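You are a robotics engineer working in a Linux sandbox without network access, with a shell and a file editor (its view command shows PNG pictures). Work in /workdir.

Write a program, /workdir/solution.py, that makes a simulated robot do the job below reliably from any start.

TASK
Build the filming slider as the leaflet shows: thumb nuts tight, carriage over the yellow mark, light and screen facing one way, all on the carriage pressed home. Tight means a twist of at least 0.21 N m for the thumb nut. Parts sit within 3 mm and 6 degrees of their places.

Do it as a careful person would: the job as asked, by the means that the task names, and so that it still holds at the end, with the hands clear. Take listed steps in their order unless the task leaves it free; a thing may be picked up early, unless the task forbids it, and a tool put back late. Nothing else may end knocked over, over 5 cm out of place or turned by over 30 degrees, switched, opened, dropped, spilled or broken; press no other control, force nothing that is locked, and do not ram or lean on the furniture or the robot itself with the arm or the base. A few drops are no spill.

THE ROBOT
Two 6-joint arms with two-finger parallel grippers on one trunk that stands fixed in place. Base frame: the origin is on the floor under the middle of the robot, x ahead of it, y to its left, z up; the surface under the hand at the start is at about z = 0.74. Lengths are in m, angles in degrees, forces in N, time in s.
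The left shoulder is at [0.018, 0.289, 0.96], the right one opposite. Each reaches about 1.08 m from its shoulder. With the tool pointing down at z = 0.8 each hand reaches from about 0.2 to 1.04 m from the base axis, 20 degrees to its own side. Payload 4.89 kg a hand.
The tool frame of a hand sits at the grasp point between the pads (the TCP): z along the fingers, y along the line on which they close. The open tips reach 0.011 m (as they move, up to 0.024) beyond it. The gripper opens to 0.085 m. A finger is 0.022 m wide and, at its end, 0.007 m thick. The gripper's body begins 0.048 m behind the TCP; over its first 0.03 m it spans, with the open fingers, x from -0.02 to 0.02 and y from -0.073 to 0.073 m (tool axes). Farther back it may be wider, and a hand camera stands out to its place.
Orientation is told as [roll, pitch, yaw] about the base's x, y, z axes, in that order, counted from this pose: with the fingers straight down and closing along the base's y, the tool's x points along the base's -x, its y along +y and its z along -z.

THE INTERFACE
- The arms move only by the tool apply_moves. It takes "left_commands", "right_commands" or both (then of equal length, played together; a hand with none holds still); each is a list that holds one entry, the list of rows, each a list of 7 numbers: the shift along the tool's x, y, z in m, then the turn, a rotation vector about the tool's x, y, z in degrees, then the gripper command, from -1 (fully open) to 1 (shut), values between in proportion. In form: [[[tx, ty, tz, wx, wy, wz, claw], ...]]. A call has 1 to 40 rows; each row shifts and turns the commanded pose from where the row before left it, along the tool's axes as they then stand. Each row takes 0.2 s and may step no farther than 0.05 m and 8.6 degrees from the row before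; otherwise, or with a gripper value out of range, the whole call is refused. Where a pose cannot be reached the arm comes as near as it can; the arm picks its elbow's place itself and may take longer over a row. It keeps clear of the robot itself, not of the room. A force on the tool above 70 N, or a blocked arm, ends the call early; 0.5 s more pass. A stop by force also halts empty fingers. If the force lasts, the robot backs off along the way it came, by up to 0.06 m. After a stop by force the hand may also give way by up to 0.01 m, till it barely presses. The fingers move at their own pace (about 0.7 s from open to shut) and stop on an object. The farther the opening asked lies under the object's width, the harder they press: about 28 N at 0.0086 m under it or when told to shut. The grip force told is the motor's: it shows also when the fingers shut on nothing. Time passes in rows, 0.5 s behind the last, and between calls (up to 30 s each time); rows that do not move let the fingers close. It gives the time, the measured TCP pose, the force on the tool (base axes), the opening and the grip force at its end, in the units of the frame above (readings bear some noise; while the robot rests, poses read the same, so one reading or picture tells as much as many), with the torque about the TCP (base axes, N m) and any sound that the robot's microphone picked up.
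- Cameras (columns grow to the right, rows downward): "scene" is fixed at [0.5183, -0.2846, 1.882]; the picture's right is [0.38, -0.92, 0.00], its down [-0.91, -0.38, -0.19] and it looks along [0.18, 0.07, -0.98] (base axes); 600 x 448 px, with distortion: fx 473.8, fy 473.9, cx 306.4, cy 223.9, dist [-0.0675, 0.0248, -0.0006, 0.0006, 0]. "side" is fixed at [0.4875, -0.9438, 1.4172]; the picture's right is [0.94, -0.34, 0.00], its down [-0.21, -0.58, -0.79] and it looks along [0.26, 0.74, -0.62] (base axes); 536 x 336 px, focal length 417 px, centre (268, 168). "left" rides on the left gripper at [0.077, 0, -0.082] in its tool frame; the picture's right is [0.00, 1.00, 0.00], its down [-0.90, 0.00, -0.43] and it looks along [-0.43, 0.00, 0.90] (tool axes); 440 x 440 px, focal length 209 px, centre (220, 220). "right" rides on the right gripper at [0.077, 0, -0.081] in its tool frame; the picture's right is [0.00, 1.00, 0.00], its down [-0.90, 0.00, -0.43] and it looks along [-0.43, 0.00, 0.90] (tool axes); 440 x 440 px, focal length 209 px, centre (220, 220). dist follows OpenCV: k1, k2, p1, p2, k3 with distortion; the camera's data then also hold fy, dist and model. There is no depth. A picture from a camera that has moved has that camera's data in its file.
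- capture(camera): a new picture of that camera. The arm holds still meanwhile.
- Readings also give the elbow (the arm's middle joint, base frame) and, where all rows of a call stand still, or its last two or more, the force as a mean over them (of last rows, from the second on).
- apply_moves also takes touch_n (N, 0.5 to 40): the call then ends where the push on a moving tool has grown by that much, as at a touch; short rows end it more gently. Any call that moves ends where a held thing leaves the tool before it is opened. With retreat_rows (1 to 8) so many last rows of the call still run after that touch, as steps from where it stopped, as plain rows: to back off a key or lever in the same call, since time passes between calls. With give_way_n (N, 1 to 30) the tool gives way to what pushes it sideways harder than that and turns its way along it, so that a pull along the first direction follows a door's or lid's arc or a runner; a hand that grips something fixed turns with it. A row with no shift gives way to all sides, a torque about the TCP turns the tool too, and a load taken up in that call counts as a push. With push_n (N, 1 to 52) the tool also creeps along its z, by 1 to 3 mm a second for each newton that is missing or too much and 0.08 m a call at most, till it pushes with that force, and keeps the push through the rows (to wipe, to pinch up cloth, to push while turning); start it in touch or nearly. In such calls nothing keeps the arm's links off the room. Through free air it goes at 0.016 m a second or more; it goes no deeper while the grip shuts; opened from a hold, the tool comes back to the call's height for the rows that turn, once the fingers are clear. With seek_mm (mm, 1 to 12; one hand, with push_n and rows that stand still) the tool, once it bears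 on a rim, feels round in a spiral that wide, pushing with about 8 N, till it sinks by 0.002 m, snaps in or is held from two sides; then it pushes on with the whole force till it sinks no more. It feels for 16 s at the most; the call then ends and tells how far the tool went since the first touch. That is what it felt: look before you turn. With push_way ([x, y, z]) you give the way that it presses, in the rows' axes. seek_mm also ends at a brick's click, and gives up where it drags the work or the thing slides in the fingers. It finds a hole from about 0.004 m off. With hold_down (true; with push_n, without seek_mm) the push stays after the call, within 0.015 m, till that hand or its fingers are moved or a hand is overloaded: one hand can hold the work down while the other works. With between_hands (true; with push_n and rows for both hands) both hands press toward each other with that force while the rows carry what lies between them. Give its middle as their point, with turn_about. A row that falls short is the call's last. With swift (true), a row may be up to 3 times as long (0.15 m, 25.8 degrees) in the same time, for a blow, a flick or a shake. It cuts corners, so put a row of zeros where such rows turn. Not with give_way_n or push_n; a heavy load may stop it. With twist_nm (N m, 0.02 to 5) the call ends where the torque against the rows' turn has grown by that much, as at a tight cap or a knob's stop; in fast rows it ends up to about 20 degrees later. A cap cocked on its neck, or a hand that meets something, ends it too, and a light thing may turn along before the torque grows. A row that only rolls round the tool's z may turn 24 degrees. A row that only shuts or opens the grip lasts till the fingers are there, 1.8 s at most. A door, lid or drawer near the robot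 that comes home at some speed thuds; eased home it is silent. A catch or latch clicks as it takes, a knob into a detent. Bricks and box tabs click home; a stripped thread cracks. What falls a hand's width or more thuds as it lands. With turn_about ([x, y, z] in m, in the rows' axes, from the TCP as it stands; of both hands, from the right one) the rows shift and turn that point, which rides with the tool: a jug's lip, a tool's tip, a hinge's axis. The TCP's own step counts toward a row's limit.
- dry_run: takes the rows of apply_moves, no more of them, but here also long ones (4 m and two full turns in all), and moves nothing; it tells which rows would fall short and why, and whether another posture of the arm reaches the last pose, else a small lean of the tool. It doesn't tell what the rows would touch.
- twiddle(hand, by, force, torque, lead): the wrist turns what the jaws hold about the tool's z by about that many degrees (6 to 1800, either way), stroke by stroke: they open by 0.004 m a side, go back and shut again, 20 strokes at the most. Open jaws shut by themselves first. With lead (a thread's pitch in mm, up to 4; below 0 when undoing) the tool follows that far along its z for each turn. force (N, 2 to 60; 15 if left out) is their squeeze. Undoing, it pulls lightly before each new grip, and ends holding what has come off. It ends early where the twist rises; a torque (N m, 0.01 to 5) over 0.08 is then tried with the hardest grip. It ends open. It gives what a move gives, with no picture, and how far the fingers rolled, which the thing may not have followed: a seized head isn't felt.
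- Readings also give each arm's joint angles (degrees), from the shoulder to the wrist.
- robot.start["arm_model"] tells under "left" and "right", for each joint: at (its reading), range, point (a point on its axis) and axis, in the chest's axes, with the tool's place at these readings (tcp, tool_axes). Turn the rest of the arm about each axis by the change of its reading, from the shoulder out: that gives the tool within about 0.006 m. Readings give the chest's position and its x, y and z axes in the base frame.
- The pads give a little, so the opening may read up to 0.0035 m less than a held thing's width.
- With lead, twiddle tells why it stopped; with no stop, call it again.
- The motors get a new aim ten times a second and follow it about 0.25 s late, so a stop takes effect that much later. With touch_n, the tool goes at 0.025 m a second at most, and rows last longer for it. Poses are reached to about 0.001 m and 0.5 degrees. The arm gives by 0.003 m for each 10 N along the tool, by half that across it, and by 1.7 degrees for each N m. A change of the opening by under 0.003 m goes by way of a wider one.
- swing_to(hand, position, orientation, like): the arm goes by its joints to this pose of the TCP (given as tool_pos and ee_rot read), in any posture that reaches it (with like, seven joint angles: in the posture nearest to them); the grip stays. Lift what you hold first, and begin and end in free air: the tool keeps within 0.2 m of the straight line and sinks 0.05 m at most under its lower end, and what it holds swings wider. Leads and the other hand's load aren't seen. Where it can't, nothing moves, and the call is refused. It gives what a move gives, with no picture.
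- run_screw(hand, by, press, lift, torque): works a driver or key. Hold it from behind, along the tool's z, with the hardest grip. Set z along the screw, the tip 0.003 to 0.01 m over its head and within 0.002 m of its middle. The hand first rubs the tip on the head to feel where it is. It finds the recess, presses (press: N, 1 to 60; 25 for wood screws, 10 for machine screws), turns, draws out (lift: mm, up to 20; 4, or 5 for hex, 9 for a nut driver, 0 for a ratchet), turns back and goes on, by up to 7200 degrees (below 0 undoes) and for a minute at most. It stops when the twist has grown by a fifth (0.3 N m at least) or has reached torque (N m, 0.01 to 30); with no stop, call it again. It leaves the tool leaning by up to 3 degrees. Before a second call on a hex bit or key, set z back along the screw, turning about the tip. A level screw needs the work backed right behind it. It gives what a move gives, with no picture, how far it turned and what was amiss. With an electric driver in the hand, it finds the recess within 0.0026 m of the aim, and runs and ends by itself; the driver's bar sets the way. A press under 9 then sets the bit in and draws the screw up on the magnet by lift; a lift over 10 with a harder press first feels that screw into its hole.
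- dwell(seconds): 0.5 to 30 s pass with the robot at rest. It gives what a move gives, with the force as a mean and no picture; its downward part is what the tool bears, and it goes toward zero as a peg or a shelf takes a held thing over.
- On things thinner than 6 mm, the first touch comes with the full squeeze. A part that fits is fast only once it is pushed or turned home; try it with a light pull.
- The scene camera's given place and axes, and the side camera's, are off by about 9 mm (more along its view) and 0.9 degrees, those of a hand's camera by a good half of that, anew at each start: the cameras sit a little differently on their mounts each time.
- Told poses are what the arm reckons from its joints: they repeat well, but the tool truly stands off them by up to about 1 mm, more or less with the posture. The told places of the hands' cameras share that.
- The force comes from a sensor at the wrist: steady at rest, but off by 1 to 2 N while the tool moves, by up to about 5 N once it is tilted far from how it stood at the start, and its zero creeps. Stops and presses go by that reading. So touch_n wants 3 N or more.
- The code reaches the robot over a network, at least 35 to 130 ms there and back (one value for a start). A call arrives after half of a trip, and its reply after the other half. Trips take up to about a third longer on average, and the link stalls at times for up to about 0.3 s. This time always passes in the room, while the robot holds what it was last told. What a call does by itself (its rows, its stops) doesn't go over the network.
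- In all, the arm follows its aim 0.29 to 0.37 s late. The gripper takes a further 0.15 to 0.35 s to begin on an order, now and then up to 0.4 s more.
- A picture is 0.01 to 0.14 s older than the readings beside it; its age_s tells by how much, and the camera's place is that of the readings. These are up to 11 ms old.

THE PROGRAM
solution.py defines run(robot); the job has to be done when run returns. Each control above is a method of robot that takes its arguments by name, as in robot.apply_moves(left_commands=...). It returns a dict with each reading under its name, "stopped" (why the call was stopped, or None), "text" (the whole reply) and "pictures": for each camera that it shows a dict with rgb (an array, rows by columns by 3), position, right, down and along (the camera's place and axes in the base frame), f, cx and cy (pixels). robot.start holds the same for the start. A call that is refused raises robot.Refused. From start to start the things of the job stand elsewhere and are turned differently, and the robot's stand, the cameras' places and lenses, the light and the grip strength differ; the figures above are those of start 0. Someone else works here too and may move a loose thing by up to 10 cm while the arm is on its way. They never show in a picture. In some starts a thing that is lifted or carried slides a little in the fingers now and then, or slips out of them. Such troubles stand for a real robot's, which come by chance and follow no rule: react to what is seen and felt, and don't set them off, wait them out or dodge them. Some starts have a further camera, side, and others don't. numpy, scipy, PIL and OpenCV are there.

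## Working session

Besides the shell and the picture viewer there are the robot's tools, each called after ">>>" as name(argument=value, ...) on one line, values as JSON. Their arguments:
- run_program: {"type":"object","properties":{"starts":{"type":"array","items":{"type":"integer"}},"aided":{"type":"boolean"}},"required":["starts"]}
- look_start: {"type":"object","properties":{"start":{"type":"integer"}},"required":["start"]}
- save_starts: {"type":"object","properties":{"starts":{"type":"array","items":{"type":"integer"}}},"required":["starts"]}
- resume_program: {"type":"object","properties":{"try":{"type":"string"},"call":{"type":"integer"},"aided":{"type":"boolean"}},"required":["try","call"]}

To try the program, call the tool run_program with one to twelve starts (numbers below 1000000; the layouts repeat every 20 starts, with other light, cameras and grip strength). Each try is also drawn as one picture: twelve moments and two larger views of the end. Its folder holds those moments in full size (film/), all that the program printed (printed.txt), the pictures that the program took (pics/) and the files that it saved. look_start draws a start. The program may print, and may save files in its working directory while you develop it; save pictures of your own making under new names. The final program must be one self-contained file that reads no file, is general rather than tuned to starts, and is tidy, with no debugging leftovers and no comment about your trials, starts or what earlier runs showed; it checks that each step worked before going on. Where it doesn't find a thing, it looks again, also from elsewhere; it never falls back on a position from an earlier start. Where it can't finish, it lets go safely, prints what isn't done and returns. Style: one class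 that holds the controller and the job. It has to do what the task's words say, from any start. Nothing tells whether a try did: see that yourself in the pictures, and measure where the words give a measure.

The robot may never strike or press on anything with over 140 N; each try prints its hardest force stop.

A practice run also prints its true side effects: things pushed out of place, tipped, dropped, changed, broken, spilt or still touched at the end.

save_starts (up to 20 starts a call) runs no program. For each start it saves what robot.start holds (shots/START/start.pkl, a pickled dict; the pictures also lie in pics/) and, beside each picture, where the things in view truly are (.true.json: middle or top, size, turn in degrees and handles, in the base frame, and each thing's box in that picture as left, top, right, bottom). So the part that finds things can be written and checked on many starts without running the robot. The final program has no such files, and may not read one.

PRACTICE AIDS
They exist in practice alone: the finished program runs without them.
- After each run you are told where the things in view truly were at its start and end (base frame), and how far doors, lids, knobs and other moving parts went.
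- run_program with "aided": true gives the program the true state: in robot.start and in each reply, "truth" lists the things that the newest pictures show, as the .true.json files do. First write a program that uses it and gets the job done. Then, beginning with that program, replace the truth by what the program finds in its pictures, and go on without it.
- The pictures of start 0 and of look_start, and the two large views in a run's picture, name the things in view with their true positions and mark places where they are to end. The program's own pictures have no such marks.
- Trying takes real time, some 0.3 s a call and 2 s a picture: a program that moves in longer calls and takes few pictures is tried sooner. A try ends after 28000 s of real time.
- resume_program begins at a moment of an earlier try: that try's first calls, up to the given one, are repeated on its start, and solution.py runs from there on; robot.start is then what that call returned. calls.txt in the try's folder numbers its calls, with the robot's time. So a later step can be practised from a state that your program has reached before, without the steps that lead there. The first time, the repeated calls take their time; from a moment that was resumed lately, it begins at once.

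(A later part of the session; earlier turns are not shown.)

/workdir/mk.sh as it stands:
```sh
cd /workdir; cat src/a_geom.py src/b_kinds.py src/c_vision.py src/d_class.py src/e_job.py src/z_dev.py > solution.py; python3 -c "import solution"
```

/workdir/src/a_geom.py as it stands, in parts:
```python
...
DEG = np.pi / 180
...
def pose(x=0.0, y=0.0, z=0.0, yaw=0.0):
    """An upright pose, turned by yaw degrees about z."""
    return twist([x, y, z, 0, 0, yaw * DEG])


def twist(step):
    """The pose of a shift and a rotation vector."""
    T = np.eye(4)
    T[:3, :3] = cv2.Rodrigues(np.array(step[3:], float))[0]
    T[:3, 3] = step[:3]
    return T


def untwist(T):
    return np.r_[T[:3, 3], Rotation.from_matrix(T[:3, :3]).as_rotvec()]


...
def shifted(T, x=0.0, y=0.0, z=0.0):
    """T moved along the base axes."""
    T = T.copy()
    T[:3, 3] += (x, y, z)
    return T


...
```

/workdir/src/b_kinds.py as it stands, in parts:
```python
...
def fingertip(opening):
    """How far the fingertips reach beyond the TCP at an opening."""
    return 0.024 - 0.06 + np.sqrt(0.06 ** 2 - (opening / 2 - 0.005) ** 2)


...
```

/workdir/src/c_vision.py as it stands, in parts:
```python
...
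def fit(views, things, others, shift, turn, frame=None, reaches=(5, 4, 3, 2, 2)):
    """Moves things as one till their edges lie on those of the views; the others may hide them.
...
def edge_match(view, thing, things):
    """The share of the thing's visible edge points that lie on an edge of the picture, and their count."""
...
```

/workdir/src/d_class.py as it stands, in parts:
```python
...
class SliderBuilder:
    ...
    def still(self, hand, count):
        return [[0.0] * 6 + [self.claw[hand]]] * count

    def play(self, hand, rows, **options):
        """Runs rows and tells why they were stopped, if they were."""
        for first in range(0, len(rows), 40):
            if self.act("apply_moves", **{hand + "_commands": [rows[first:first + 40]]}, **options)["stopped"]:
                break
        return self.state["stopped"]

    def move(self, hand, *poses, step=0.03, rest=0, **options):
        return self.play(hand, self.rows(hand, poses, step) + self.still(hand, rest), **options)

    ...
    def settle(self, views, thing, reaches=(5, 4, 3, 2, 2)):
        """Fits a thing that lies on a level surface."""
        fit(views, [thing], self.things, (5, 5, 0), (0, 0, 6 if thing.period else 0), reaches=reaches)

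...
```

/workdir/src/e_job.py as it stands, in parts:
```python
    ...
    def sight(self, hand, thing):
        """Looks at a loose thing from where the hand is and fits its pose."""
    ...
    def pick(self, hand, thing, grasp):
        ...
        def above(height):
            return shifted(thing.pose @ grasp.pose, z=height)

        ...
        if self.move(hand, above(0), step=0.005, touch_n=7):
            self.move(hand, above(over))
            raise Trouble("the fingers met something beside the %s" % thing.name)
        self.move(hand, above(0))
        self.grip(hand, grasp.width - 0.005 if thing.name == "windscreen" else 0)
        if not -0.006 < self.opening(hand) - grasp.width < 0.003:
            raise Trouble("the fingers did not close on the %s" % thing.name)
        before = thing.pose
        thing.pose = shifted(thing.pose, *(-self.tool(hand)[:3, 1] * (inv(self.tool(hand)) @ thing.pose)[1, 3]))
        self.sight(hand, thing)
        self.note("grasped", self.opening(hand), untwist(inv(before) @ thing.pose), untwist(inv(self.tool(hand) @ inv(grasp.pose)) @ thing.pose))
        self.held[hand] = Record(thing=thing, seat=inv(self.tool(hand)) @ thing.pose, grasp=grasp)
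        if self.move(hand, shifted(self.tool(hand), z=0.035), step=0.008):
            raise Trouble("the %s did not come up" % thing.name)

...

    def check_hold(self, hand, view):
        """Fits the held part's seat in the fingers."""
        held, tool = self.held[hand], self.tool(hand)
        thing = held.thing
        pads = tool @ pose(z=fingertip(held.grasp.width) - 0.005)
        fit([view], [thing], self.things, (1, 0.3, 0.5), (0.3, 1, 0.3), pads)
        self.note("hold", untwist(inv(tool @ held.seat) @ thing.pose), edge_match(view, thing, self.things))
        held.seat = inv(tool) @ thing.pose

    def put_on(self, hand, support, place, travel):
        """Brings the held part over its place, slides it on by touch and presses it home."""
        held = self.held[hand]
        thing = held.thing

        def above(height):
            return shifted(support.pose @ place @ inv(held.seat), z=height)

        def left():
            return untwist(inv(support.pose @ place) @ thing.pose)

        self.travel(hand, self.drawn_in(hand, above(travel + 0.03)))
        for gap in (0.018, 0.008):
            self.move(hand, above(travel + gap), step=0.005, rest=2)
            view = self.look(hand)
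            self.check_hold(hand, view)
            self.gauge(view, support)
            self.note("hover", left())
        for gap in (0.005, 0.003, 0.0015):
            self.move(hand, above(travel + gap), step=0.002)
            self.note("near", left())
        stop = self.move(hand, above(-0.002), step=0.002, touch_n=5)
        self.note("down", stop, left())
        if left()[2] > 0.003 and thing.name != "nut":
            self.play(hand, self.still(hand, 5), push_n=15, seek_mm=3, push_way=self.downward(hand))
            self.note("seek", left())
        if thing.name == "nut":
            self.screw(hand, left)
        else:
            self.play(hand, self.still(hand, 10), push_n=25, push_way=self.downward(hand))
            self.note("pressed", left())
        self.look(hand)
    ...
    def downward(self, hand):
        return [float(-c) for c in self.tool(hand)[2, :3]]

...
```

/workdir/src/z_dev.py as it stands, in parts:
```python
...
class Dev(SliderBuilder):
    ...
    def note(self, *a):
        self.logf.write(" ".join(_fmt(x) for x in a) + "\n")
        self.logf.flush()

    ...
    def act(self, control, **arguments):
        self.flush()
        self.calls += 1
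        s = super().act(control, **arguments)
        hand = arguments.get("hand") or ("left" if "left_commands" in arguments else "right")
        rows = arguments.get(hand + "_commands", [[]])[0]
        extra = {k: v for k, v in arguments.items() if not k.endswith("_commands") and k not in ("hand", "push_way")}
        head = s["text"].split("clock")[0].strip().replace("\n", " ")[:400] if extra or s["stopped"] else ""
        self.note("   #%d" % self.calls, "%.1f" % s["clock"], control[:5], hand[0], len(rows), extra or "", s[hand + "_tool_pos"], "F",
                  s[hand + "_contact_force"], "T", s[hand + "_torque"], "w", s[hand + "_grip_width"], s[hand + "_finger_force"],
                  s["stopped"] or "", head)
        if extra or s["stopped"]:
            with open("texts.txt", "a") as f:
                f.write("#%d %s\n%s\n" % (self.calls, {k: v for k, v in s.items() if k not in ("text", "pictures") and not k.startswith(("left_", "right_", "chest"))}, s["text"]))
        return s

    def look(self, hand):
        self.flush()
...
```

```bash
cd /workdir && pr -3 -t -w 150 runs/008_start3/log.txt
```

```text
long 0.2 0.1 -0.3 | 0.1 0.1 -0.0		  zero 0.2 0.9 -0.1 | 0.0 0.0 0.0		    zero 0.1 1.3 0.1 | 0.0 0.0 0.0
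zero 0.2 0.3 -0.4 | 0.0 0.0 0.0			  zero 0.2 0.9 -0.2 | 0.0 0.0 0.0		    zero 0.1 1.3 0.1 | 0.0 0.0 0.0
zero 0.2 0.3 -0.4 | 0.0 0.0 0.0			  zero 0.2 0.9 -0.2 | 0.0 0.0 0.0		    zero 0.1 1.3 0.1 | 0.0 0.0 0.0
zero 0.2 0.3 -0.4 | 0.0 0.0 0.0			  y+.3 0.2 0.6 -0.2 | 0.0 0.0 0.0		    y+.3 0.1 1.0 0.1 | 0.0 0.0 0.0
y+.3 0.2 0.0 -0.4 | 0.0 0.0 0.0			  y+.3 0.2 0.3 -0.1 | 0.0 0.0 0.0		    y+.3 0.1 0.7 0.1 | 0.0 0.0 0.0
y+.3 0.2 -0.3 -0.4 | 0.0 0.0 0.0		  y+.3 0.1 1.2 0.1 | 0.0 0.0 0.0		    y+.3 -0.0 1.7 -0.1 | 0.0 0.0 0.0
y+.3 -0.0 0.7 -0.5 | 0.0 0.0 0.0		  y+.3 -0.0 0.9 -0.0 | 0.0 0.0 0.0		    y+.3 -0.0 1.4 -0.1 | 0.0 0.0 0.0
y+.3 -0.0 0.3 -0.5 | 0.0 0.0 0.0		  y+.3 -0.0 0.7 0.1 | 0.0 0.0 0.0		    y+.3 -0.0 1.1 -0.1 | 0.0 0.0 0.0
y+.3 -0.0 0.0 -0.5 | 0.0 0.0 0.0		  y+.3 -0.0 0.4 -0.0 | 0.0 0.0 0.0		    y+.3 -0.0 0.8 -0.1 | 0.0 0.0 0.0
y+.3 -0.0 -0.3 -0.5 | 0.0 0.0 0.0		  y+.3 -0.0 0.1 0.1 | 0.0 0.0 0.0		    y+.3 0.6 1.4 0.1 | 0.0 0.0 0.0
y+.3 -0.3 0.7 -0.6 | 0.0 0.0 0.0		  y+.3 0.8 0.6 -0.1 | 0.0 0.0 0.0		    y+.3 -0.3 1.5 -0.3 | 0.0 0.1 0.0
y+.3 -0.3 0.4 -0.4 | 0.0 0.0 0.0		  x+.3 0.4 0.6 -0.1 | 0.0 0.0 0.0		    x+.3 0.3 0.9 -0.1 | 0.0 0.0 0.0
x+.3 -0.6 0.4 -0.5 | 0.0 0.0 0.0		  x+.3 0.1 0.6 -0.1 | 0.0 0.0 0.0		    x+.3 -0.0 0.9 -0.2 | 0.0 0.0 0.0
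x+.3 0.1 -0.1 -0.4 | 0.0 0.0 0.0		  x+.3 -0.2 0.6 -0.1 | 0.0 0.0 0.0		    x+.3 -0.3 0.9 -0.2 | 0.0 0.0 0.0
x+.3 -0.2 0.0 -0.5 | 0.0 0.0 0.0		  x+.3 -0.5 0.6 -0.1 | 0.0 0.0 0.0		    x+.3 -0.6 0.9 -0.2 | 0.0 0.0 0.0
x+.3 0.1 0.8 -0.5 | 0.0 0.0 0.0			  x+.3 0.3 0.7 -0.1 | 0.0 0.1 0.0		    x+.3 -0.4 1.8 -0.2 | 0.0 0.0 0.0
x+.3 -0.2 0.8 -0.5 | 0.0 0.0 0.0		  x+.3 -0.0 0.7 -0.0 | 0.0 0.0 0.0		    x+.3 -0.0 1.1 -0.2 | 0.0 0.0 0.0
x+.3 0.4 0.0 -0.2 | 0.0 0.0 0.0			  x+.3 -0.3 0.7 -0.0 | 0.0 0.0 0.0		    x+.3 -0.3 1.1 -0.2 | 0.0 0.0 0.0
x+.3 0.1 0.0 -0.2 | 0.0 0.0 0.0			  x+.3 -0.6 0.7 -0.0 | 0.0 0.0 0.0		    x+.3 -0.6 1.1 -0.2 | 0.0 0.0 0.0
x+.3 -0.2 0.0 -0.3 | 0.0 0.0 0.0		  down3 0.3 1.0 0.1 | 0.0 0.0 0.0		    down3 -0.4 1.4 -0.4 | 0.0 0.1 0.0
down3 -0.4 0.2 -0.6 | 0.0 0.0 0.0		  down3 -0.3 0.3 -0.1 | 0.0 0.0 0.0		    down3 -0.5 1.1 -0.4 | 0.0 0.1 0.0
down3 -0.2 0.2 -0.5 | 0.0 0.1 0.0		  down3 -0.1 0.5 -0.4 | 0.0 0.1 0.0		    down3 -0.6 1.3 -0.7 | 0.0 0.0 0.0
down3 -0.3 0.0 0.1 | 0.0 0.0 0.0		  down3 -0.3 0.5 0.5 | 0.0 0.1 0.0		    down3 -0.4 1.1 -0.3 | 0.0 0.0 0.0
down3 -0.3 0.2 0.2 | 0.0 0.0 0.0		  down3 0.1 0.6 0.2 | 0.0 0.0 0.0		    down3 -0.4 0.9 -0.4 | 0.0 0.0 0.0
down3 -0.3 0.2 -0.3 | 0.0 0.0 0.0		  down3 -0.0 0.7 -0.1 | 0.0 0.0 0.0		    down3 -0.7 1.1 -0.7 | 0.0 0.1 0.0
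down3 -0.6 0.0 -0.5 | 0.0 0.1 0.0		  rand -0.1 0.7 -0.3 | 0.0 0.0 0.0		    rand -0.7 1.8 0.0 | 0.0 0.0 0.1
rand -0.4 0.2 -0.1 | 0.0 0.0 0.0		  dither -0.3 0.5 -0.0 | 0.0 0.0 0.0		    dither -0.1 0.7 0.3 | 0.0 0.0 0.0
dither -0.3 0.1 0.1 | 0.0 0.0 0.0		  rand 0.2 0.5 -0.5 | 0.0 0.0 0.1		    rand -0.3 0.9 -0.3 | 0.0 0.1 0.0
rand -0.4 0.5 -0.6 | 0.0 0.1 0.0		  dither -0.2 0.7 -0.3 | 0.0 0.0 0.0		    dither 0.1 1.4 -0.2 | 0.0 0.0 0.0
dither -0.4 0.2 0.2 | 0.0 0.0 0.0		  rand -0.2 0.6 -0.5 | 0.0 0.1 0.0		    rand -0.5 1.5 -0.6 | 0.0 0.1 0.0
rand 0.4 0.4 -0.2 | 0.0 0.1 0.0			  dither -0.5 0.1 -0.7 | 0.0 0.0 0.0		    dither -0.5 1.5 -0.4 | 0.0 0.0 0.0
dither 0.3 0.2 -0.4 | 0.0 0.0 0.0		  rand -0.1 1.0 0.1 | 0.0 0.0 0.0		    rand -0.6 1.4 -0.5 | 0.1 0.1 -0.0
rand -0.2 -0.3 -0.5 | 0.0 0.0 0.0		  dither -0.2 1.2 0.1 | 0.0 0.0 0.0		    dither -0.6 1.3 -0.3 | 0.0 0.0 0.0
dither -0.0 -0.1 -0.4 | 0.0 0.0 0.0		  rand -0.4 0.7 -0.5 | 0.0 0.1 0.0		    rand -0.3 1.6 -0.5 | 0.0 0.1 0.0
rand 0.2 0.5 0.2 | 0.0 0.1 0.0			  spiral -0.2 1.1 -0.3 | 0.0 0.0 0.0		    spiral -0.3 2.1 -0.5 | 0.0 0.0 0.0
spiral -0.2 0.4 0.2 | 0.0 0.0 0.0		  rand -0.1 0.7 -0.5 | 0.0 0.0 0.0		    rand -0.1 1.6 -0.5 | 0.0 0.1 0.0
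rand -0.0 0.2 -0.3 | 0.0 0.0 0.0		  spiral 0.1 1.3 -0.1 | 0.0 0.0 0.0		    spiral -0.3 1.7 -0.5 | 0.0 0.0 0.0
spiral -0.0 1.1 0.2 | 0.0 0.0 0.0		  rand -0.7 0.7 0.0 | 0.0 0.1 0.0		    rand -0.4 2.4 -0.2 | 0.0 0.0 0.0
rand 0.4 0.1 -0.1 | 0.0 0.0 0.0			  spiral -0.4 1.5 -0.2 | 0.0 0.0 0.0		    spiral -0.5 2.6 -0.2 | 0.0 0.0 0.0
spiral -0.4 0.7 0.1 | 0.0 0.0 0.0		  rand 0.2 0.8 0.1 | 0.0 0.0 0.1		    rand -0.6 1.8 -0.4 | 0.0 0.0 0.0
rand 0.2 0.9 0.3 | 0.0 0.0 0.0			  spiral 0.2 1.3 -0.1 | 0.0 0.0 0.0		    spiral -0.3 2.2 -0.3 | 0.0 0.0 0.0
spiral -0.0 0.6 0.2 | 0.0 0.0 0.0		  long 0.1 1.6 0.6 | -0.1 0.0 0.0		    long -0.9 1.6 0.1 | -0.1 0.0 0.0
long 0.3 1.0 -0.2 | 0.0 0.1 0.0
```

```bash
cd /workdir && python3 - <<'EOF'
s=open('src/e_job.py').read()
a=s.index('    def check_hold'); b=s.index('    def put_on')
s=s[:a]+'''    def check_hold(self, hand, view):
        """Fits the held part's seat in the fingers, allowing for a slide."""
        held, tool = self.held[hand], self.tool(hand)
        thing, kept = held.thing, tool @ held.seat
        pads = tool @ pose(z=fingertip(held.grasp.width) - 0.005)
        fits = []
        for drop in (0, 0.003, 0.006, 0.009):
            for tilt in (0, -5, 5):
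                thing.pose = shifted(pads @ twist([0, 0, 0, 0, tilt * DEG, 0]) @ inv(pads) @ kept, z=-drop)
                fit([view], [thing], self.things, (2, 0.3, 2), (0.3, 3, 0.3), pads, (5, 4, 3, 2, 2, 2))
                fits.append((edge_match(view, thing, self.things)[0], thing.pose))
        loose = max(fits, key=lambda pair: pair[0])
        thing.pose = kept
        fit([view], [thing], self.things, (0.3, 0.2, 0.1), (0.1, 0.2, 0.2), pads, (3, 2, 2))
        firm = edge_match(view, thing, self.things)[0]
        self.note("hold", firm, untwist(inv(pads) @ thing.pose @ inv(kept) @ pads), loose[0], untwist(inv(pads) @ loose[1] @ inv(kept) @ pads))
        if loose[0] > firm + 0.1:
            thing.pose = loose[1]
            self.note("SLID")
        held.seat = inv(tool) @ thing.pose

'''+s[b:]
s=s.replace('''        thing.pose = shifted(thing.pose, *(-self.tool(hand)[:3, 1] * (inv(self.tool(hand)) @ thing.pose)[1, 3]))
        self.sight(hand, thing)
''','''        thing.pose = shifted(thing.pose, *(-self.tool(hand)[:3, 1] * (inv(self.tool(hand)) @ thing.pose)[1, 3]))
        view = self.look(hand)
        self.settle([view], thing, (4, 3, 2, 2))
        self.note("match", edge_match(view, thing, self.things))
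''')
s=s.replace('''        if self.move(hand, shifted(self.tool(hand), z=0.035), step=0.008):''','''        self.check_hold(hand, view)
        if self.move(hand, shifted(self.tool(hand), z=0.035), step=0.008):''')
s=s.replace('''        for gap in (0.005, 0.003, 0.0015):
            self.move(hand, above(travel + gap), step=0.002)
            self.note("near", left())
''','''        for gap in (0.005, 0.004, 0.003, 0.0025, 0.002, 0.0015):
            self.move(hand, above(travel + gap), step=0.002, rest=1)
            self.note("near", left())
            if norm(left()[:2]) < 0.00035:
                break
''')
s=s.replace('''stop = self.move(hand, above(-0.002), step=0.002, touch_n=5)
        self.note("down", stop, left())
        if left()[2] > 0.003 and thing.name != "nut":''','''self.move(hand, shifted(self.tool(hand), z=-left()[2] - 0.003), step=0.002, touch_n=5)
        self.note("down", left())
        self.look(hand)
        if left()[2] > travel - 0.002 and thing.name != "nut":
            self.play(hand, self.still(hand, 6), push_n=10, push_way=self.downward(hand))
            self.note("nudged", left())
        if left()[2] > travel - 0.002 and thing.name != "nut":''')
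open('src/e_job.py','w').write(s)
s=open('src/z_dev.py').read()
s=s.replace('''s["stopped"] or "", head)''','''(s["stopped"] or "")[:70], "" if s["stopped"] else head)''')
s=s.replace('''        if extra or s["stopped"]:
            with open("texts.txt", "a") as f:
                f.write("#%d %s\\n%s\\n" % (self.calls, {k: v for k, v in s.items() if k not in ("text", "pictures") and not k.startswith(("left_", "right_", "chest"))}, s["text"]))
''','''        odd = {k: v for k, v in s.items() if k not in ("text", "pictures", "clock", "stopped") and not k.startswith(("left", "right", "chest", "stopped in row"))}
        lines = [l for l in s["text"].split("\\n") if not l.startswith(("left", "right", "chest", "clock", "stopped in row"))]
        if odd or lines:
            self.note("      >", odd, lines)
''')
s=s.replace('''        head = s["text"].split("clock")[0].strip().replace("\\n", " ")[:400] if extra or s["stopped"] else ""
''','').replace(', "" if s["stopped"] else head)',')')
open('src/z_dev.py','w').write(s)
EOF
sh mk.sh
```

```text
(no output)
```

>>> run_program(starts=[3])

```text
start 3: the program ran to its end; ended at 784 s after 271 calls; force stops 0; side effects: none; picture: runs/009_start3/film.png
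truly, at the start (base frame, m): slider bed middle [0.595, -0.016, 0.77], turned 85.0 degrees; rail saddle middle [0.809, 0.17, 0.75], turned 46.0 degrees; carbon rail middle [0.436, -0.064, 0.751], turned -90.0 degrees; rail clamp middle [0.38, -0.139, 0.746], turned -178.0 degrees; rail saddle middle [0.778, 0.287, 0.75], turned 149.0 degrees; carbon rail middle [0.476, -0.064, 0.751], turned -90.0 degrees; rail clamp middle [0.489, -0.341, 0.746], turned -78.0 degrees; slider carriage middle [0.493, 0.322, 0.755], turned 131.0 degrees; phone middle [0.698, -0.398, 0.779], turned -99.0 degrees; thumb nut middle [0.418, 0.166, 0.748], turned -54.0 degrees; thumb nut middle [0.477, -0.462, 0.748], turned -111.0 degrees; riser block middle [0.697, 0.225, 0.758], turned 171.0 degrees; phone cradle middle [0.589, -0.368, 0.791], turned -86.0 degrees; top bar middle [0.719, -0.01, 0.751], turned 100.0 degrees; mini light panel middle [0.49, 0.2, 0.766], turned -177.0 degrees; microphone middle [0.392, 0.285, 0.768], turned -109.0 degrees
truly, at the end (base frame, m): slider bed middle [0.594, -0.016, 0.77], turned 85.0 degrees; rail saddle middle [0.609, 0.138, 0.763], turned 85.0 degrees; carbon rail middle [0.568, -0.012, 0.772], turned -95.0 degrees; rail clamp middle [0.581, -0.171, 0.781], turned 84.0 degrees; rail saddle middle [0.581, -0.17, 0.763], turned 85.0 degrees; carbon rail middle [0.623, -0.017, 0.772], turned -95.0 degrees; rail clamp middle [0.609, 0.138, 0.781], turned -95.0 degrees; slider carriage middle [0.558, 0.196, 0.778], turned 167.0 degrees; phone middle [0.698, -0.398, 0.779], turned -99.0 degrees; thumb nut middle [0.608, 0.138, 0.796], turned -170.0 degrees; thumb nut middle [0.581, -0.171, 0.796], turned 173.0 degrees; riser block middle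 [0.697, 0.225, 0.758], turned 171.0 degrees; phone cradle middle [0.589, -0.368, 0.791], turned -86.0 degrees; top bar middle [0.719, -0.01, 0.751], turned 100.0 degrees; mini light panel middle [0.459, 0.185, 0.766], turned 176.0 degrees; microphone middle [0.392, 0.285, 0.768], turned -109.0 degrees
Traceback (most recent call last):
  File "solution.py", line 1209, in run
    b.build()
    ~~~~~~~^^
  File "solution.py", line 1143, in build
    self.put_on(plan.hand, support, place @ plan.turn, travel)
    ~~~~~~~~~~~^^^^^^^^^^^^^^^^^^^^^^^^^^^^^^^^^^^^^^^^^^^^^^^
  File "solution.py", line 1084, in put_on
    self.travel(hand, self.drawn_in(hand, above(travel + 0.03)))
    ~~~~~~~~~~~^^^^^^^^^^^^^^^^^^^^^^^^^^^^^^^^^^^^^^^^^^^^^^^^^
  File "solution.py", line 790, in travel
    self.fly(hand, goal)
    ~~~~~~~~^^^^^^^^^^^^
  File "solution.py", line 802, in fly
    raise Trouble("the %s arm was stopped on its way: %s" % (hand, stop))
<run_path>.Trouble: the left arm was stopped on its way: stopped in row 13 (left hand): the held thing left the tool; the commanded pose is now the measured one

built 8 calls 271 cpu 57
```

```bash
cd /workdir && sed -n '/STEP rail/,$p' runs/009_start3/log.txt | grep -v "^   #[0-9]* look\|^sight" | grep -v "apply [lr] [0-9]*  (.*[0-9] $" | cut -c1-300 | head -170
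```

```text
STEP rail right (89.71 4.436e-15) 8.256
   #93 198.6 apply r 4 {'touch_n': 7} (0.4748 -0.065 0.7702) F (-0.2 -0.8 -0.3) T (0.11 -0.04 0.01) w 0.026 0 
match (0.6601 94)
grasped 0.0148 [0.00 -0.05 0.00 | -0.00 -0.00 0.04] [-0.05 0.40 -0.79 | 0.00 0.60 0.01]
hold 0.655 [-0.00 -0.01 -0.00 | 0.00 -0.01 0.00] 0.8794 [-0.03 0.29 -3.20 | -0.00 0.49 0.08]
SLID
hold 0.773 [-0.00 0.03 -0.00 | 0.00 -0.01 -0.00] 0.8894 [0.12 0.19 1.77 | 0.01 -0.51 0.02]
SLID
bed [0.23 -0.47 -0.09 | 0.01 -0.05 0.07]
hover [0.02 -0.38 27.22 | 0.10 -0.28 0.09]
hold 0.8693 [0.00 0.04 0.00 | 0.00 -0.04 0.03] 0.9194 [-0.16 0.22 2.89 | -0.01 1.76 -0.10]
bed [0.21 -0.19 -0.02 | 0.00 -0.02 -0.07]
hover [0.72 0.32 17.15 | 0.10 -0.29 0.13]
near [0.24 -0.40 15.34 | -0.30 0.01 0.12]
near [-0.58 0.40 14.14 | 0.10 -0.29 -0.37]
near [0.07 -0.36 12.74 | 0.00 0.41 0.13]
near [0.14 -0.40 12.44 | -0.30 0.01 0.12]
near [0.05 1.16 12.25 | 0.10 -0.29 0.13]
near [0.21 -0.18 11.75 | 0.40 0.11 -0.37]
   #109 219.7 apply r 8 {'touch_n': 5} (0.6234 -0.0188 0.7921) F (0.1 -0.3 0.5) T (-0.05 0 0.06) w 0.0148 37.9 stopped in row 8 (right hand): the force on the tool changed by as muc
down [0.77 -0.33 2.25 | 0.40 0.01 -0.27]
   #111 222.6 apply r 10 {'push_n': 25} (0.6235 -0.0188 0.7919) F (-4.9 -1.6 25.2) T (-0.02 0.08 0.06) w 0.0148 37.9 
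pressed [0.83 -0.57 2.04 | 0.10 -0.09 -0.27]
bed [-0.26 0.24 -0.31 | 0.01 -0.07 -0.01]
placed rail [0.22 -0.21 -0.37 | 0.03 -0.61 -0.15] (0.9461 148)
STEP rail right (90.18 7.727e-13) 8.306
   #124 241.4 apply r 4 {'touch_n': 7} (0.4352 -0.0658 0.7708) F (0 -0.1 0.3) T (0.02 0.02 0.02) w 0.0264 0.2 
match (0.6857 94)
grasped 0.0148 [0.00 0.13 0.00 | 0.00 -0.00 0.11] [0.17 0.35 -0.49 | -0.00 -0.20 0.06]
hold 0.7098 [0.00 0.03 -0.01 | -0.00 -0.01 -0.02] 0.8776 [-0.09 0.33 -0.96 | -0.00 3.14 -0.01]
SLID
hold 0.7673 [0.00 -0.13 0.00 | -0.00 -0.03 -0.00] 0.9003 [0.76 -0.11 2.86 | 0.01 -1.54 0.11]
SLID
bed [0.07 0.42 0.55 | -0.03 -0.03 0.02]
hover [0.22 0.89 24.54 | -0.03 -1.23 0.11]
hold 0.8124 [-0.00 0.26 -0.00 | -0.00 0.01 0.08] 0.8825 [0.06 0.34 0.76 | -0.03 0.81 0.03]
bed [0.30 -0.09 0.67 | -0.02 -0.05 -0.06]
hover [0.19 -0.85 17.71 | -0.22 -0.33 -0.11]
near [-0.22 0.49 15.01 | 0.08 0.07 -0.10]
near [0.52 0.06 13.81 | 0.08 0.07 -0.10]
near [-0.19 0.19 13.31 | 0.08 0.07 -0.10]
   #137 259.1 apply r 9 {'touch_n': 5} (0.5674 -0.0146 0.7915) F (-0.5 0.1 2.3) T (-0.27 0.01 0) w 0.0148 37.9 
down [-0.43 0.18 -2.08 | 0.08 0.57 -0.10]
   #139 261.9 apply r 10 {'push_n': 25} (0.5677 -0.0146 0.7913) F (-5.4 -2.8 23.2) T (-0.08 0.07 0.01) w 0.0148 37.9 
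pressed [-0.15 -0.16 -2.29 | -0.02 0.07 -0.11]
bed [-0.13 0.08 0.13 | -0.04 -0.09 0.08]
placed rail [0.36 0.01 -0.49 | -0.00 -0.43 -0.10] (0.9328 146)
STEP clamp right (11.97 5.658e-14) 6.858
   #150 277.2 apply r 4 {'touch_n': 7} (0.489 -0.3413 0.7664) F (-0.4 0.2 -0.1) T (-0.04 -0.04 0) w 0.0412 0 
match (0.9119 126)
grasped 0.03 [0.22 -0.14 0.00 | -0.00 0.00 -0.17] [-0.32 -1.10 0.13 | -0.10 0.40 -0.10]
hold 0.9112 [0.00 -0.00 0.00 | 0.00 -0.01 0.00] 0.9759 [-0.21 -0.00 0.13 | 0.01 0.03 0.00]
hold 0.5617 [0.21 -0.03 0.02 | -0.00 -0.03 0.02] 0.9752 [-0.26 0.02 2.63 | -0.00 -0.13 -0.05]
SLID
bed [0.20 0.68 1.45 | 0.02 -0.01 0.01]
hover [-0.04 0.45 39.35 | 0.07 0.09 -0.03]
hold 0.9732 [-0.27 0.01 -0.04 | 0.00 -0.07 -0.01] 0.974 [-0.14 0.02 -0.38 | 0.01 0.02 -0.02]
bed [0.17 0.03 1.16 | 0.02 -0.02 0.04]
hover [0.39 -0.63 33.41 | -0.20 -0.32 -0.06]
near [0.08 0.82 30.10 | 0.10 0.08 -0.06]
near [0.11 -0.69 29.90 | 0.10 0.08 -0.06]
near [-0.65 -0.05 28.30 | 0.10 0.08 -0.06]
near [0.96 -0.07 27.61 | -0.20 -0.32 0.44]
near [-0.11 0.70 27.50 | 0.10 0.08 -0.06]
near [0.00 -0.60 26.70 | 0.10 0.08 -0.06]
   #166 301.0 apply r 15 {'touch_n': 5} (0.6083 0.1372 0.8135) F (-0.5 -0.3 0.3) T (0.05 -0.06 0) w 0.03 37.9 stopped in row 12 (right hand): the force on the tool changed by as mu
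down [-0.08 -0.70 9.40 | 0.10 0.08 -0.06]
   #168 303.9 apply r 10 {'push_n': 25} (0.6084 0.1375 0.8025) F (-6.1 -4.7 25.3) T (-0.15 0.09 -0.02) w 0.03 38.1 
pressed [0.23 -0.87 -1.59 | -0.10 0.08 -0.06]
bed [0.09 -0.03 1.04 | 0.01 -0.02 0.02]
placed clamp [-0.00 -0.27 -0.75 | -0.42 0.02 -0.07] (0.9333 125)
STEP clamp right (92.58 9.587e-15) 7.216
   #179 318.3 apply r 4 {'touch_n': 7} (0.3788 -0.1397 0.766) F (-0.5 0 0) T (0.01 -0.06 0.03) w 0.0412 0.1 
match (0.8529 131)
grasped 0.03 [-0.91 0.05 -0.00 | -0.00 -0.00 -0.15] [-1.14 -0.21 0.41 | 0.00 -0.30 -0.01]
hold 0.8585 [-0.01 0.02 0.01 | 0.00 0.03 -0.01] 0.8912 [-0.24 0.05 0.41 | 0.00 -0.23 0.01]
hold 0.2744 [-0.19 -0.05 -0.01 | -0.00 -0.01 0.03] 0.485 [0.98 -0.39 -2.31 | -0.03 4.01 -0.14]
SLID
bed [-0.41 -0.11 0.84 | 0.01 0.00 -0.07]
hover [1.24 -1.11 45.40 | -4.14 0.13 -0.01]
hold 0.4079 [-0.01 -0.05 -0.00 | -0.00 -0.02 0.04] 0.9394 [-2.16 -0.72 1.76 | -0.06 -3.66 -0.03]
SLID
bed [-0.46 0.43 0.61 | 0.03 0.01 -0.09]
hover [0.76 2.12 32.20 | 3.90 -0.03 0.18]
near [0.41 -0.02 29.97 | -0.30 0.17 0.19]
near [-0.41 0.28 29.78 | 0.10 -0.03 -0.31]
near [-0.24 0.49 28.38 | 0.10 -0.03 0.19]
near [0.70 0.07 28.08 | 0.10 -0.03 0.19]
near [-1.06 -0.39 26.88 | 0.10 -0.03 -0.31]
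near [0.67 -0.13 26.57 | -0.40 0.27 0.19]
   #195 342.1 apply r 15 {'touch_n': 5} (0.5808 -0.1714 0.8008) F (-0.5 0.1 -0.2) T (0 -0.06 0.03) w 0.03 37.5 stopped in row 15 (right hand): the force on the tool changed by as mu
down [0.30 0.02 0.57 | -0.40 0.17 0.19]
   #197 344.9 apply r 10 {'push_n': 25} (0.5809 -0.1713 0.8004) F (-7.3 -2.1 26.2) T (-0.08 0.11 0.02) w 0.03 37.8 
pressed [0.19 0.19 0.17 | -0.20 0.17 0.19]
bed [0.54 -0.09 0.37 | 0.01 0.06 0.17]
placed clamp [0.28 0.21 0.01 | 0.36 0.15 -0.14] (0.9537 124)
STEP nut left (1.031e-25 -2.932e-14) 6.141
   #209 369.6 apply l 4 {'touch_n': 7} (0.418 0.1671 0.7688) F (0.4 -0.2 1.1) T (0.05 0.08 0) w 0.0393 0.2 
match (0.387 69)
grasped 0.0279 [0.04 0.48 -0.00 | 0.00 0.00 0.00] [0.09 -0.06 0.62 | -0.00 -0.10 0.10]
hold 0.3863 [-0.00 0.00 0.00 | -0.00 0.00 -0.00] 0.3921 [-0.01 -0.00 0.01 | -0.01 0.33 -0.00]
hold 0.4769 [-0.03 -0.01 -0.00 | -0.00 0.01 -0.00] 0.4712 [-0.32 -0.01 0.33 | -0.01 0.56 -0.00]
bed [-0.45 0.16 0.25 | -0.01 -0.02 -0.11]
hover [-0.84 -0.68 31.61 | 0.12 0.10 0.15]
hold 0.4792 [0.10 -0.01 0.01 | -0.00 0.00 0.00] 0.4836 [-1.40 -0.01 2.06 | -0.01 -0.20 -0.00]
bed [-0.08 0.06 0.29 | 0.01 -0.03 0.05]
hover [0.42 -0.01 21.78 | 0.13 0.13 0.10]
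near [0.34 -0.13 18.58 | 0.13 0.13 0.10]
near [-0.52 0.36 16.38 | 0.13 0.13 0.10]
near [0.59 -0.23 16.48 | -0.07 -0.37 0.10]
near [-0.27 0.22 15.78 | 0.13 0.13 -0.40]
   #223 388.2 apply l 10 {'touch_n': 5} (0.6091 0.1381 0.8215) F (0.5 -0.1 1.6) T (-0.03 0.15 0) w 0.0276 37.9 stopped in row 7 (left hand): the force on the tool changed by as much
down [-0.66 0.07 6.68 | 0.03 0.13 -0.40]
   #225 453.5 twidd l 0 {'by': 1800, 'force': 15, 'torque': 0.3, 'lead': 1.0} (0.6085 0.1381 0.8204) F (1 0.1 0.9) T (-0.02 0.15 0.01) w 0.0412 0.2 
      > {'fingers rolled': 1050.0, 'strokes': 7} (fingers rolled: 1050.0 strokes: 7)
twiddle [-1.61 0.26 5.58 | -1.06 0.88 -149.69]
   #226 516.3 twidd l 0 {'by': 1800, 'force': 15, 'torque': 0.3, 'lead': 1.0} (0.6081 0.1388 0.8182) F (0.7 0 0.7) T (0.02 0.11 0.01) w 0.0412 0 
      > {'fingers rolled': 900.0, 'strokes': 6} (fingers rolled: 900.0 strokes: 6)
twiddle [-1.96 0.85 3.38 | -0.47 0.76 -149.89]
   #227 553.3 twidd l 0 {'by': 1800, 'force': 15, 'torque': 0.3, 'lead': 1.0} (0.6084 0.1383 0.8173) F (1.3 0.2 0.6) T (-0.02 0.2 0.03) w 0.0412 0 the twist at the wrist rose to the torque asked for
      > {'fingers rolled': 280.0, 'strokes': 4} (fingers rolled: 280.0 strokes: 4 stopped: the twist at the wrist rose to the torque asked for)
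twiddle [-1.50 0.42 2.48 | 0.47 0.52 -48.20]
bed [0.52 -0.29 -0.00 | -0.01 -0.05 0.07]
placed nut [-0.68 0.29 -0.44 | -0.11 -0.02 -0.00] (0.7389 77)
STEP nut right (-20 -1.019e-15) 6.24
   #239 573.5 apply r 4 {'touch_n': 7} (0.4772 -0.4624 0.7687) F (0.3 0 -0.4) T (-0.03 0.03 0.02) w 0.0384 0.1 
match (0.6174 69)
grasped 0.0279 [0.06 -0.46 0.00 | -0.00 -0.00 0.00] [-0.49 0.04 0.82 | -0.00 -0.00 0.10]
hold 0.6178 [-0.00 -0.00 -0.00 | 0.00 -0.01 -0.00] 0.621 [-0.39 0.01 0.28 | 0.01 -2.63 0.00]
hold 0.5891 [0.18 -0.03 0.02 | -0.00 -0.00 -0.00] 0.605 [0.22 -0.09 0.31 | 0.00 -0.55 -0.00]
bed [-0.16 -0.17 0.37 | 0.01 0.07 0.04]
hover [-0.37 -0.41 31.01 | -0.28 0.32 -0.10]
hold 0.5837 [0.18 0.02 0.02 | 0.00 -0.00 0.00] 0.6063 [-0.92 0.03 1.39 | 0.01 -0.87 0.00]
bed [-0.44 -0.03 0.73 | 0.02 0.08 0.06]
hover [0.36 -0.11 21.16 | -0.05 -0.18 -0.17]
near [0.22 -0.17 17.86 | -0.04 -0.18 0.33]
   #250 590.1 apply r 11 {'touch_n': 5} (0.5826 -0.1703 0.8211) F (0.2 0.9 0.1) T (-0.04 0.04 0.02) w 0.0279 37.7 stopped in row 9 (right hand): the force on the tool changed by as muc
down [0.11 0.53 6.16 | -0.04 -0.18 0.33]
   #252 655.4 twidd r 0 {'by': 1800, 'force': 15, 'torque': 0.3, 'lead': 1.0} (0.5804 -0.1704 0.8199) F (0.2 0.4 -0.3) T (-0.07 0.04 0.01) w 0.042 0.1 
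      > {'fingers rolled': 1040.0, 'strokes': 7} (fingers rolled: 1040.0 strokes: 7)
twiddle [-0.60 1.19 4.96 | -0.89 -1.09 -139.26]
   #253 719.0 twidd r 0 {'by': 1800, 'force': 15, 'torque': 0.3, 'lead': 1.0} (0.5806 -0.1703 0.8186) F (0 0.6 -0.2) T (-0.09 0.02 0.01) w 0.0416 0.1 
      > {'fingers rolled': 900.0, 'strokes': 6} (fingers rolled: 900.0 strokes: 6)
twiddle [-0.54 1.75 3.66 | -0.76 0.47 -139.37]
   #254 756.8 twidd r 0 {'by': 1800, 'force': 15, 'torque': 0.3, 'lead': 1.0} (0.5805 -0.1705 0.8182) F (0 0.4 -0.3) T (-0.05 0.01 0.02) w 0.042 0 the twist at the wrist rose to the torque asked for
      > {'fingers rolled': 325.0, 'strokes': 4} (fingers rolled: 325.0 strokes: 4 stopped: the twist at the wrist rose to the torque asked for)
twiddle [-1.81 1.93 3.27 | -0.28 0.69 -55.96]
bed [0.15 -0.07 0.64 | -0.00 0.01 -0.30]
placed nut [-0.05 -0.16 -0.36 | -0.01 -0.42 0.00] (0.8545 77)
STEP carriage left (-49.23 6.627e-13) 2.613
   #266 775.8 apply l 4 {'touch_n': 7} (0.4928 0.3213 0.7832) F (1.2 -0.1 1.3) T (0.03 0.19 0) w 0.0316 0 
match (0.7696 219)
grasped 0.02 [-0.31 -0.11 0.00 | 0.00 -0.00 0.12] [-0.82 0.29 -0.25 | 0.10 0.20 -0.13]
hold 0.7677 [-0.04 0.00 0.01 | 0.00 0.06 -0.01] 0.7684 [-0.13 -0.00 0.16 | 0.04 0.34 -0.02]
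   #271 783.8 apply l 16  (0.5814 0.0287 0.875) F (0.5 -0.1 0.9) T (0.06 0.09 0.02) w 0 30.6 stopped in row 13 (left hand): the held thing left the tool; the comma
Traceback (most recent call last):
  File "solution.py", line 1209, in run
    b.build()
    ~~~~~~~^^
  File "solution.py", line 1143, in build
    self.put_on(plan.hand, support, place @ plan.turn, travel)
    ~~~~~~~~~~~^^^^^^^^^^^^^^^^^^^^^^^^^^^^^^^^^^^^^^^^^^^^^^^
  File "solution.py", line 1084, in put_on
    self.travel(hand, self.drawn_in(hand, above(travel + 0.03)))
    ~~~~~~~~~~~^^^^^^^^^^^^^^^^^^^^^^^^^^^^^^^^^^^^^^^^^^^^^^^^^
  File "solution.py", line 790, in travel
    self.fly(hand, goal)
    ~~~~~~~~^^^^^^^^^^^^
  File "solution.py", line 802, in fly
    raise Trouble("the %s arm was stopped on its way: %s" % (hand, stop))
```

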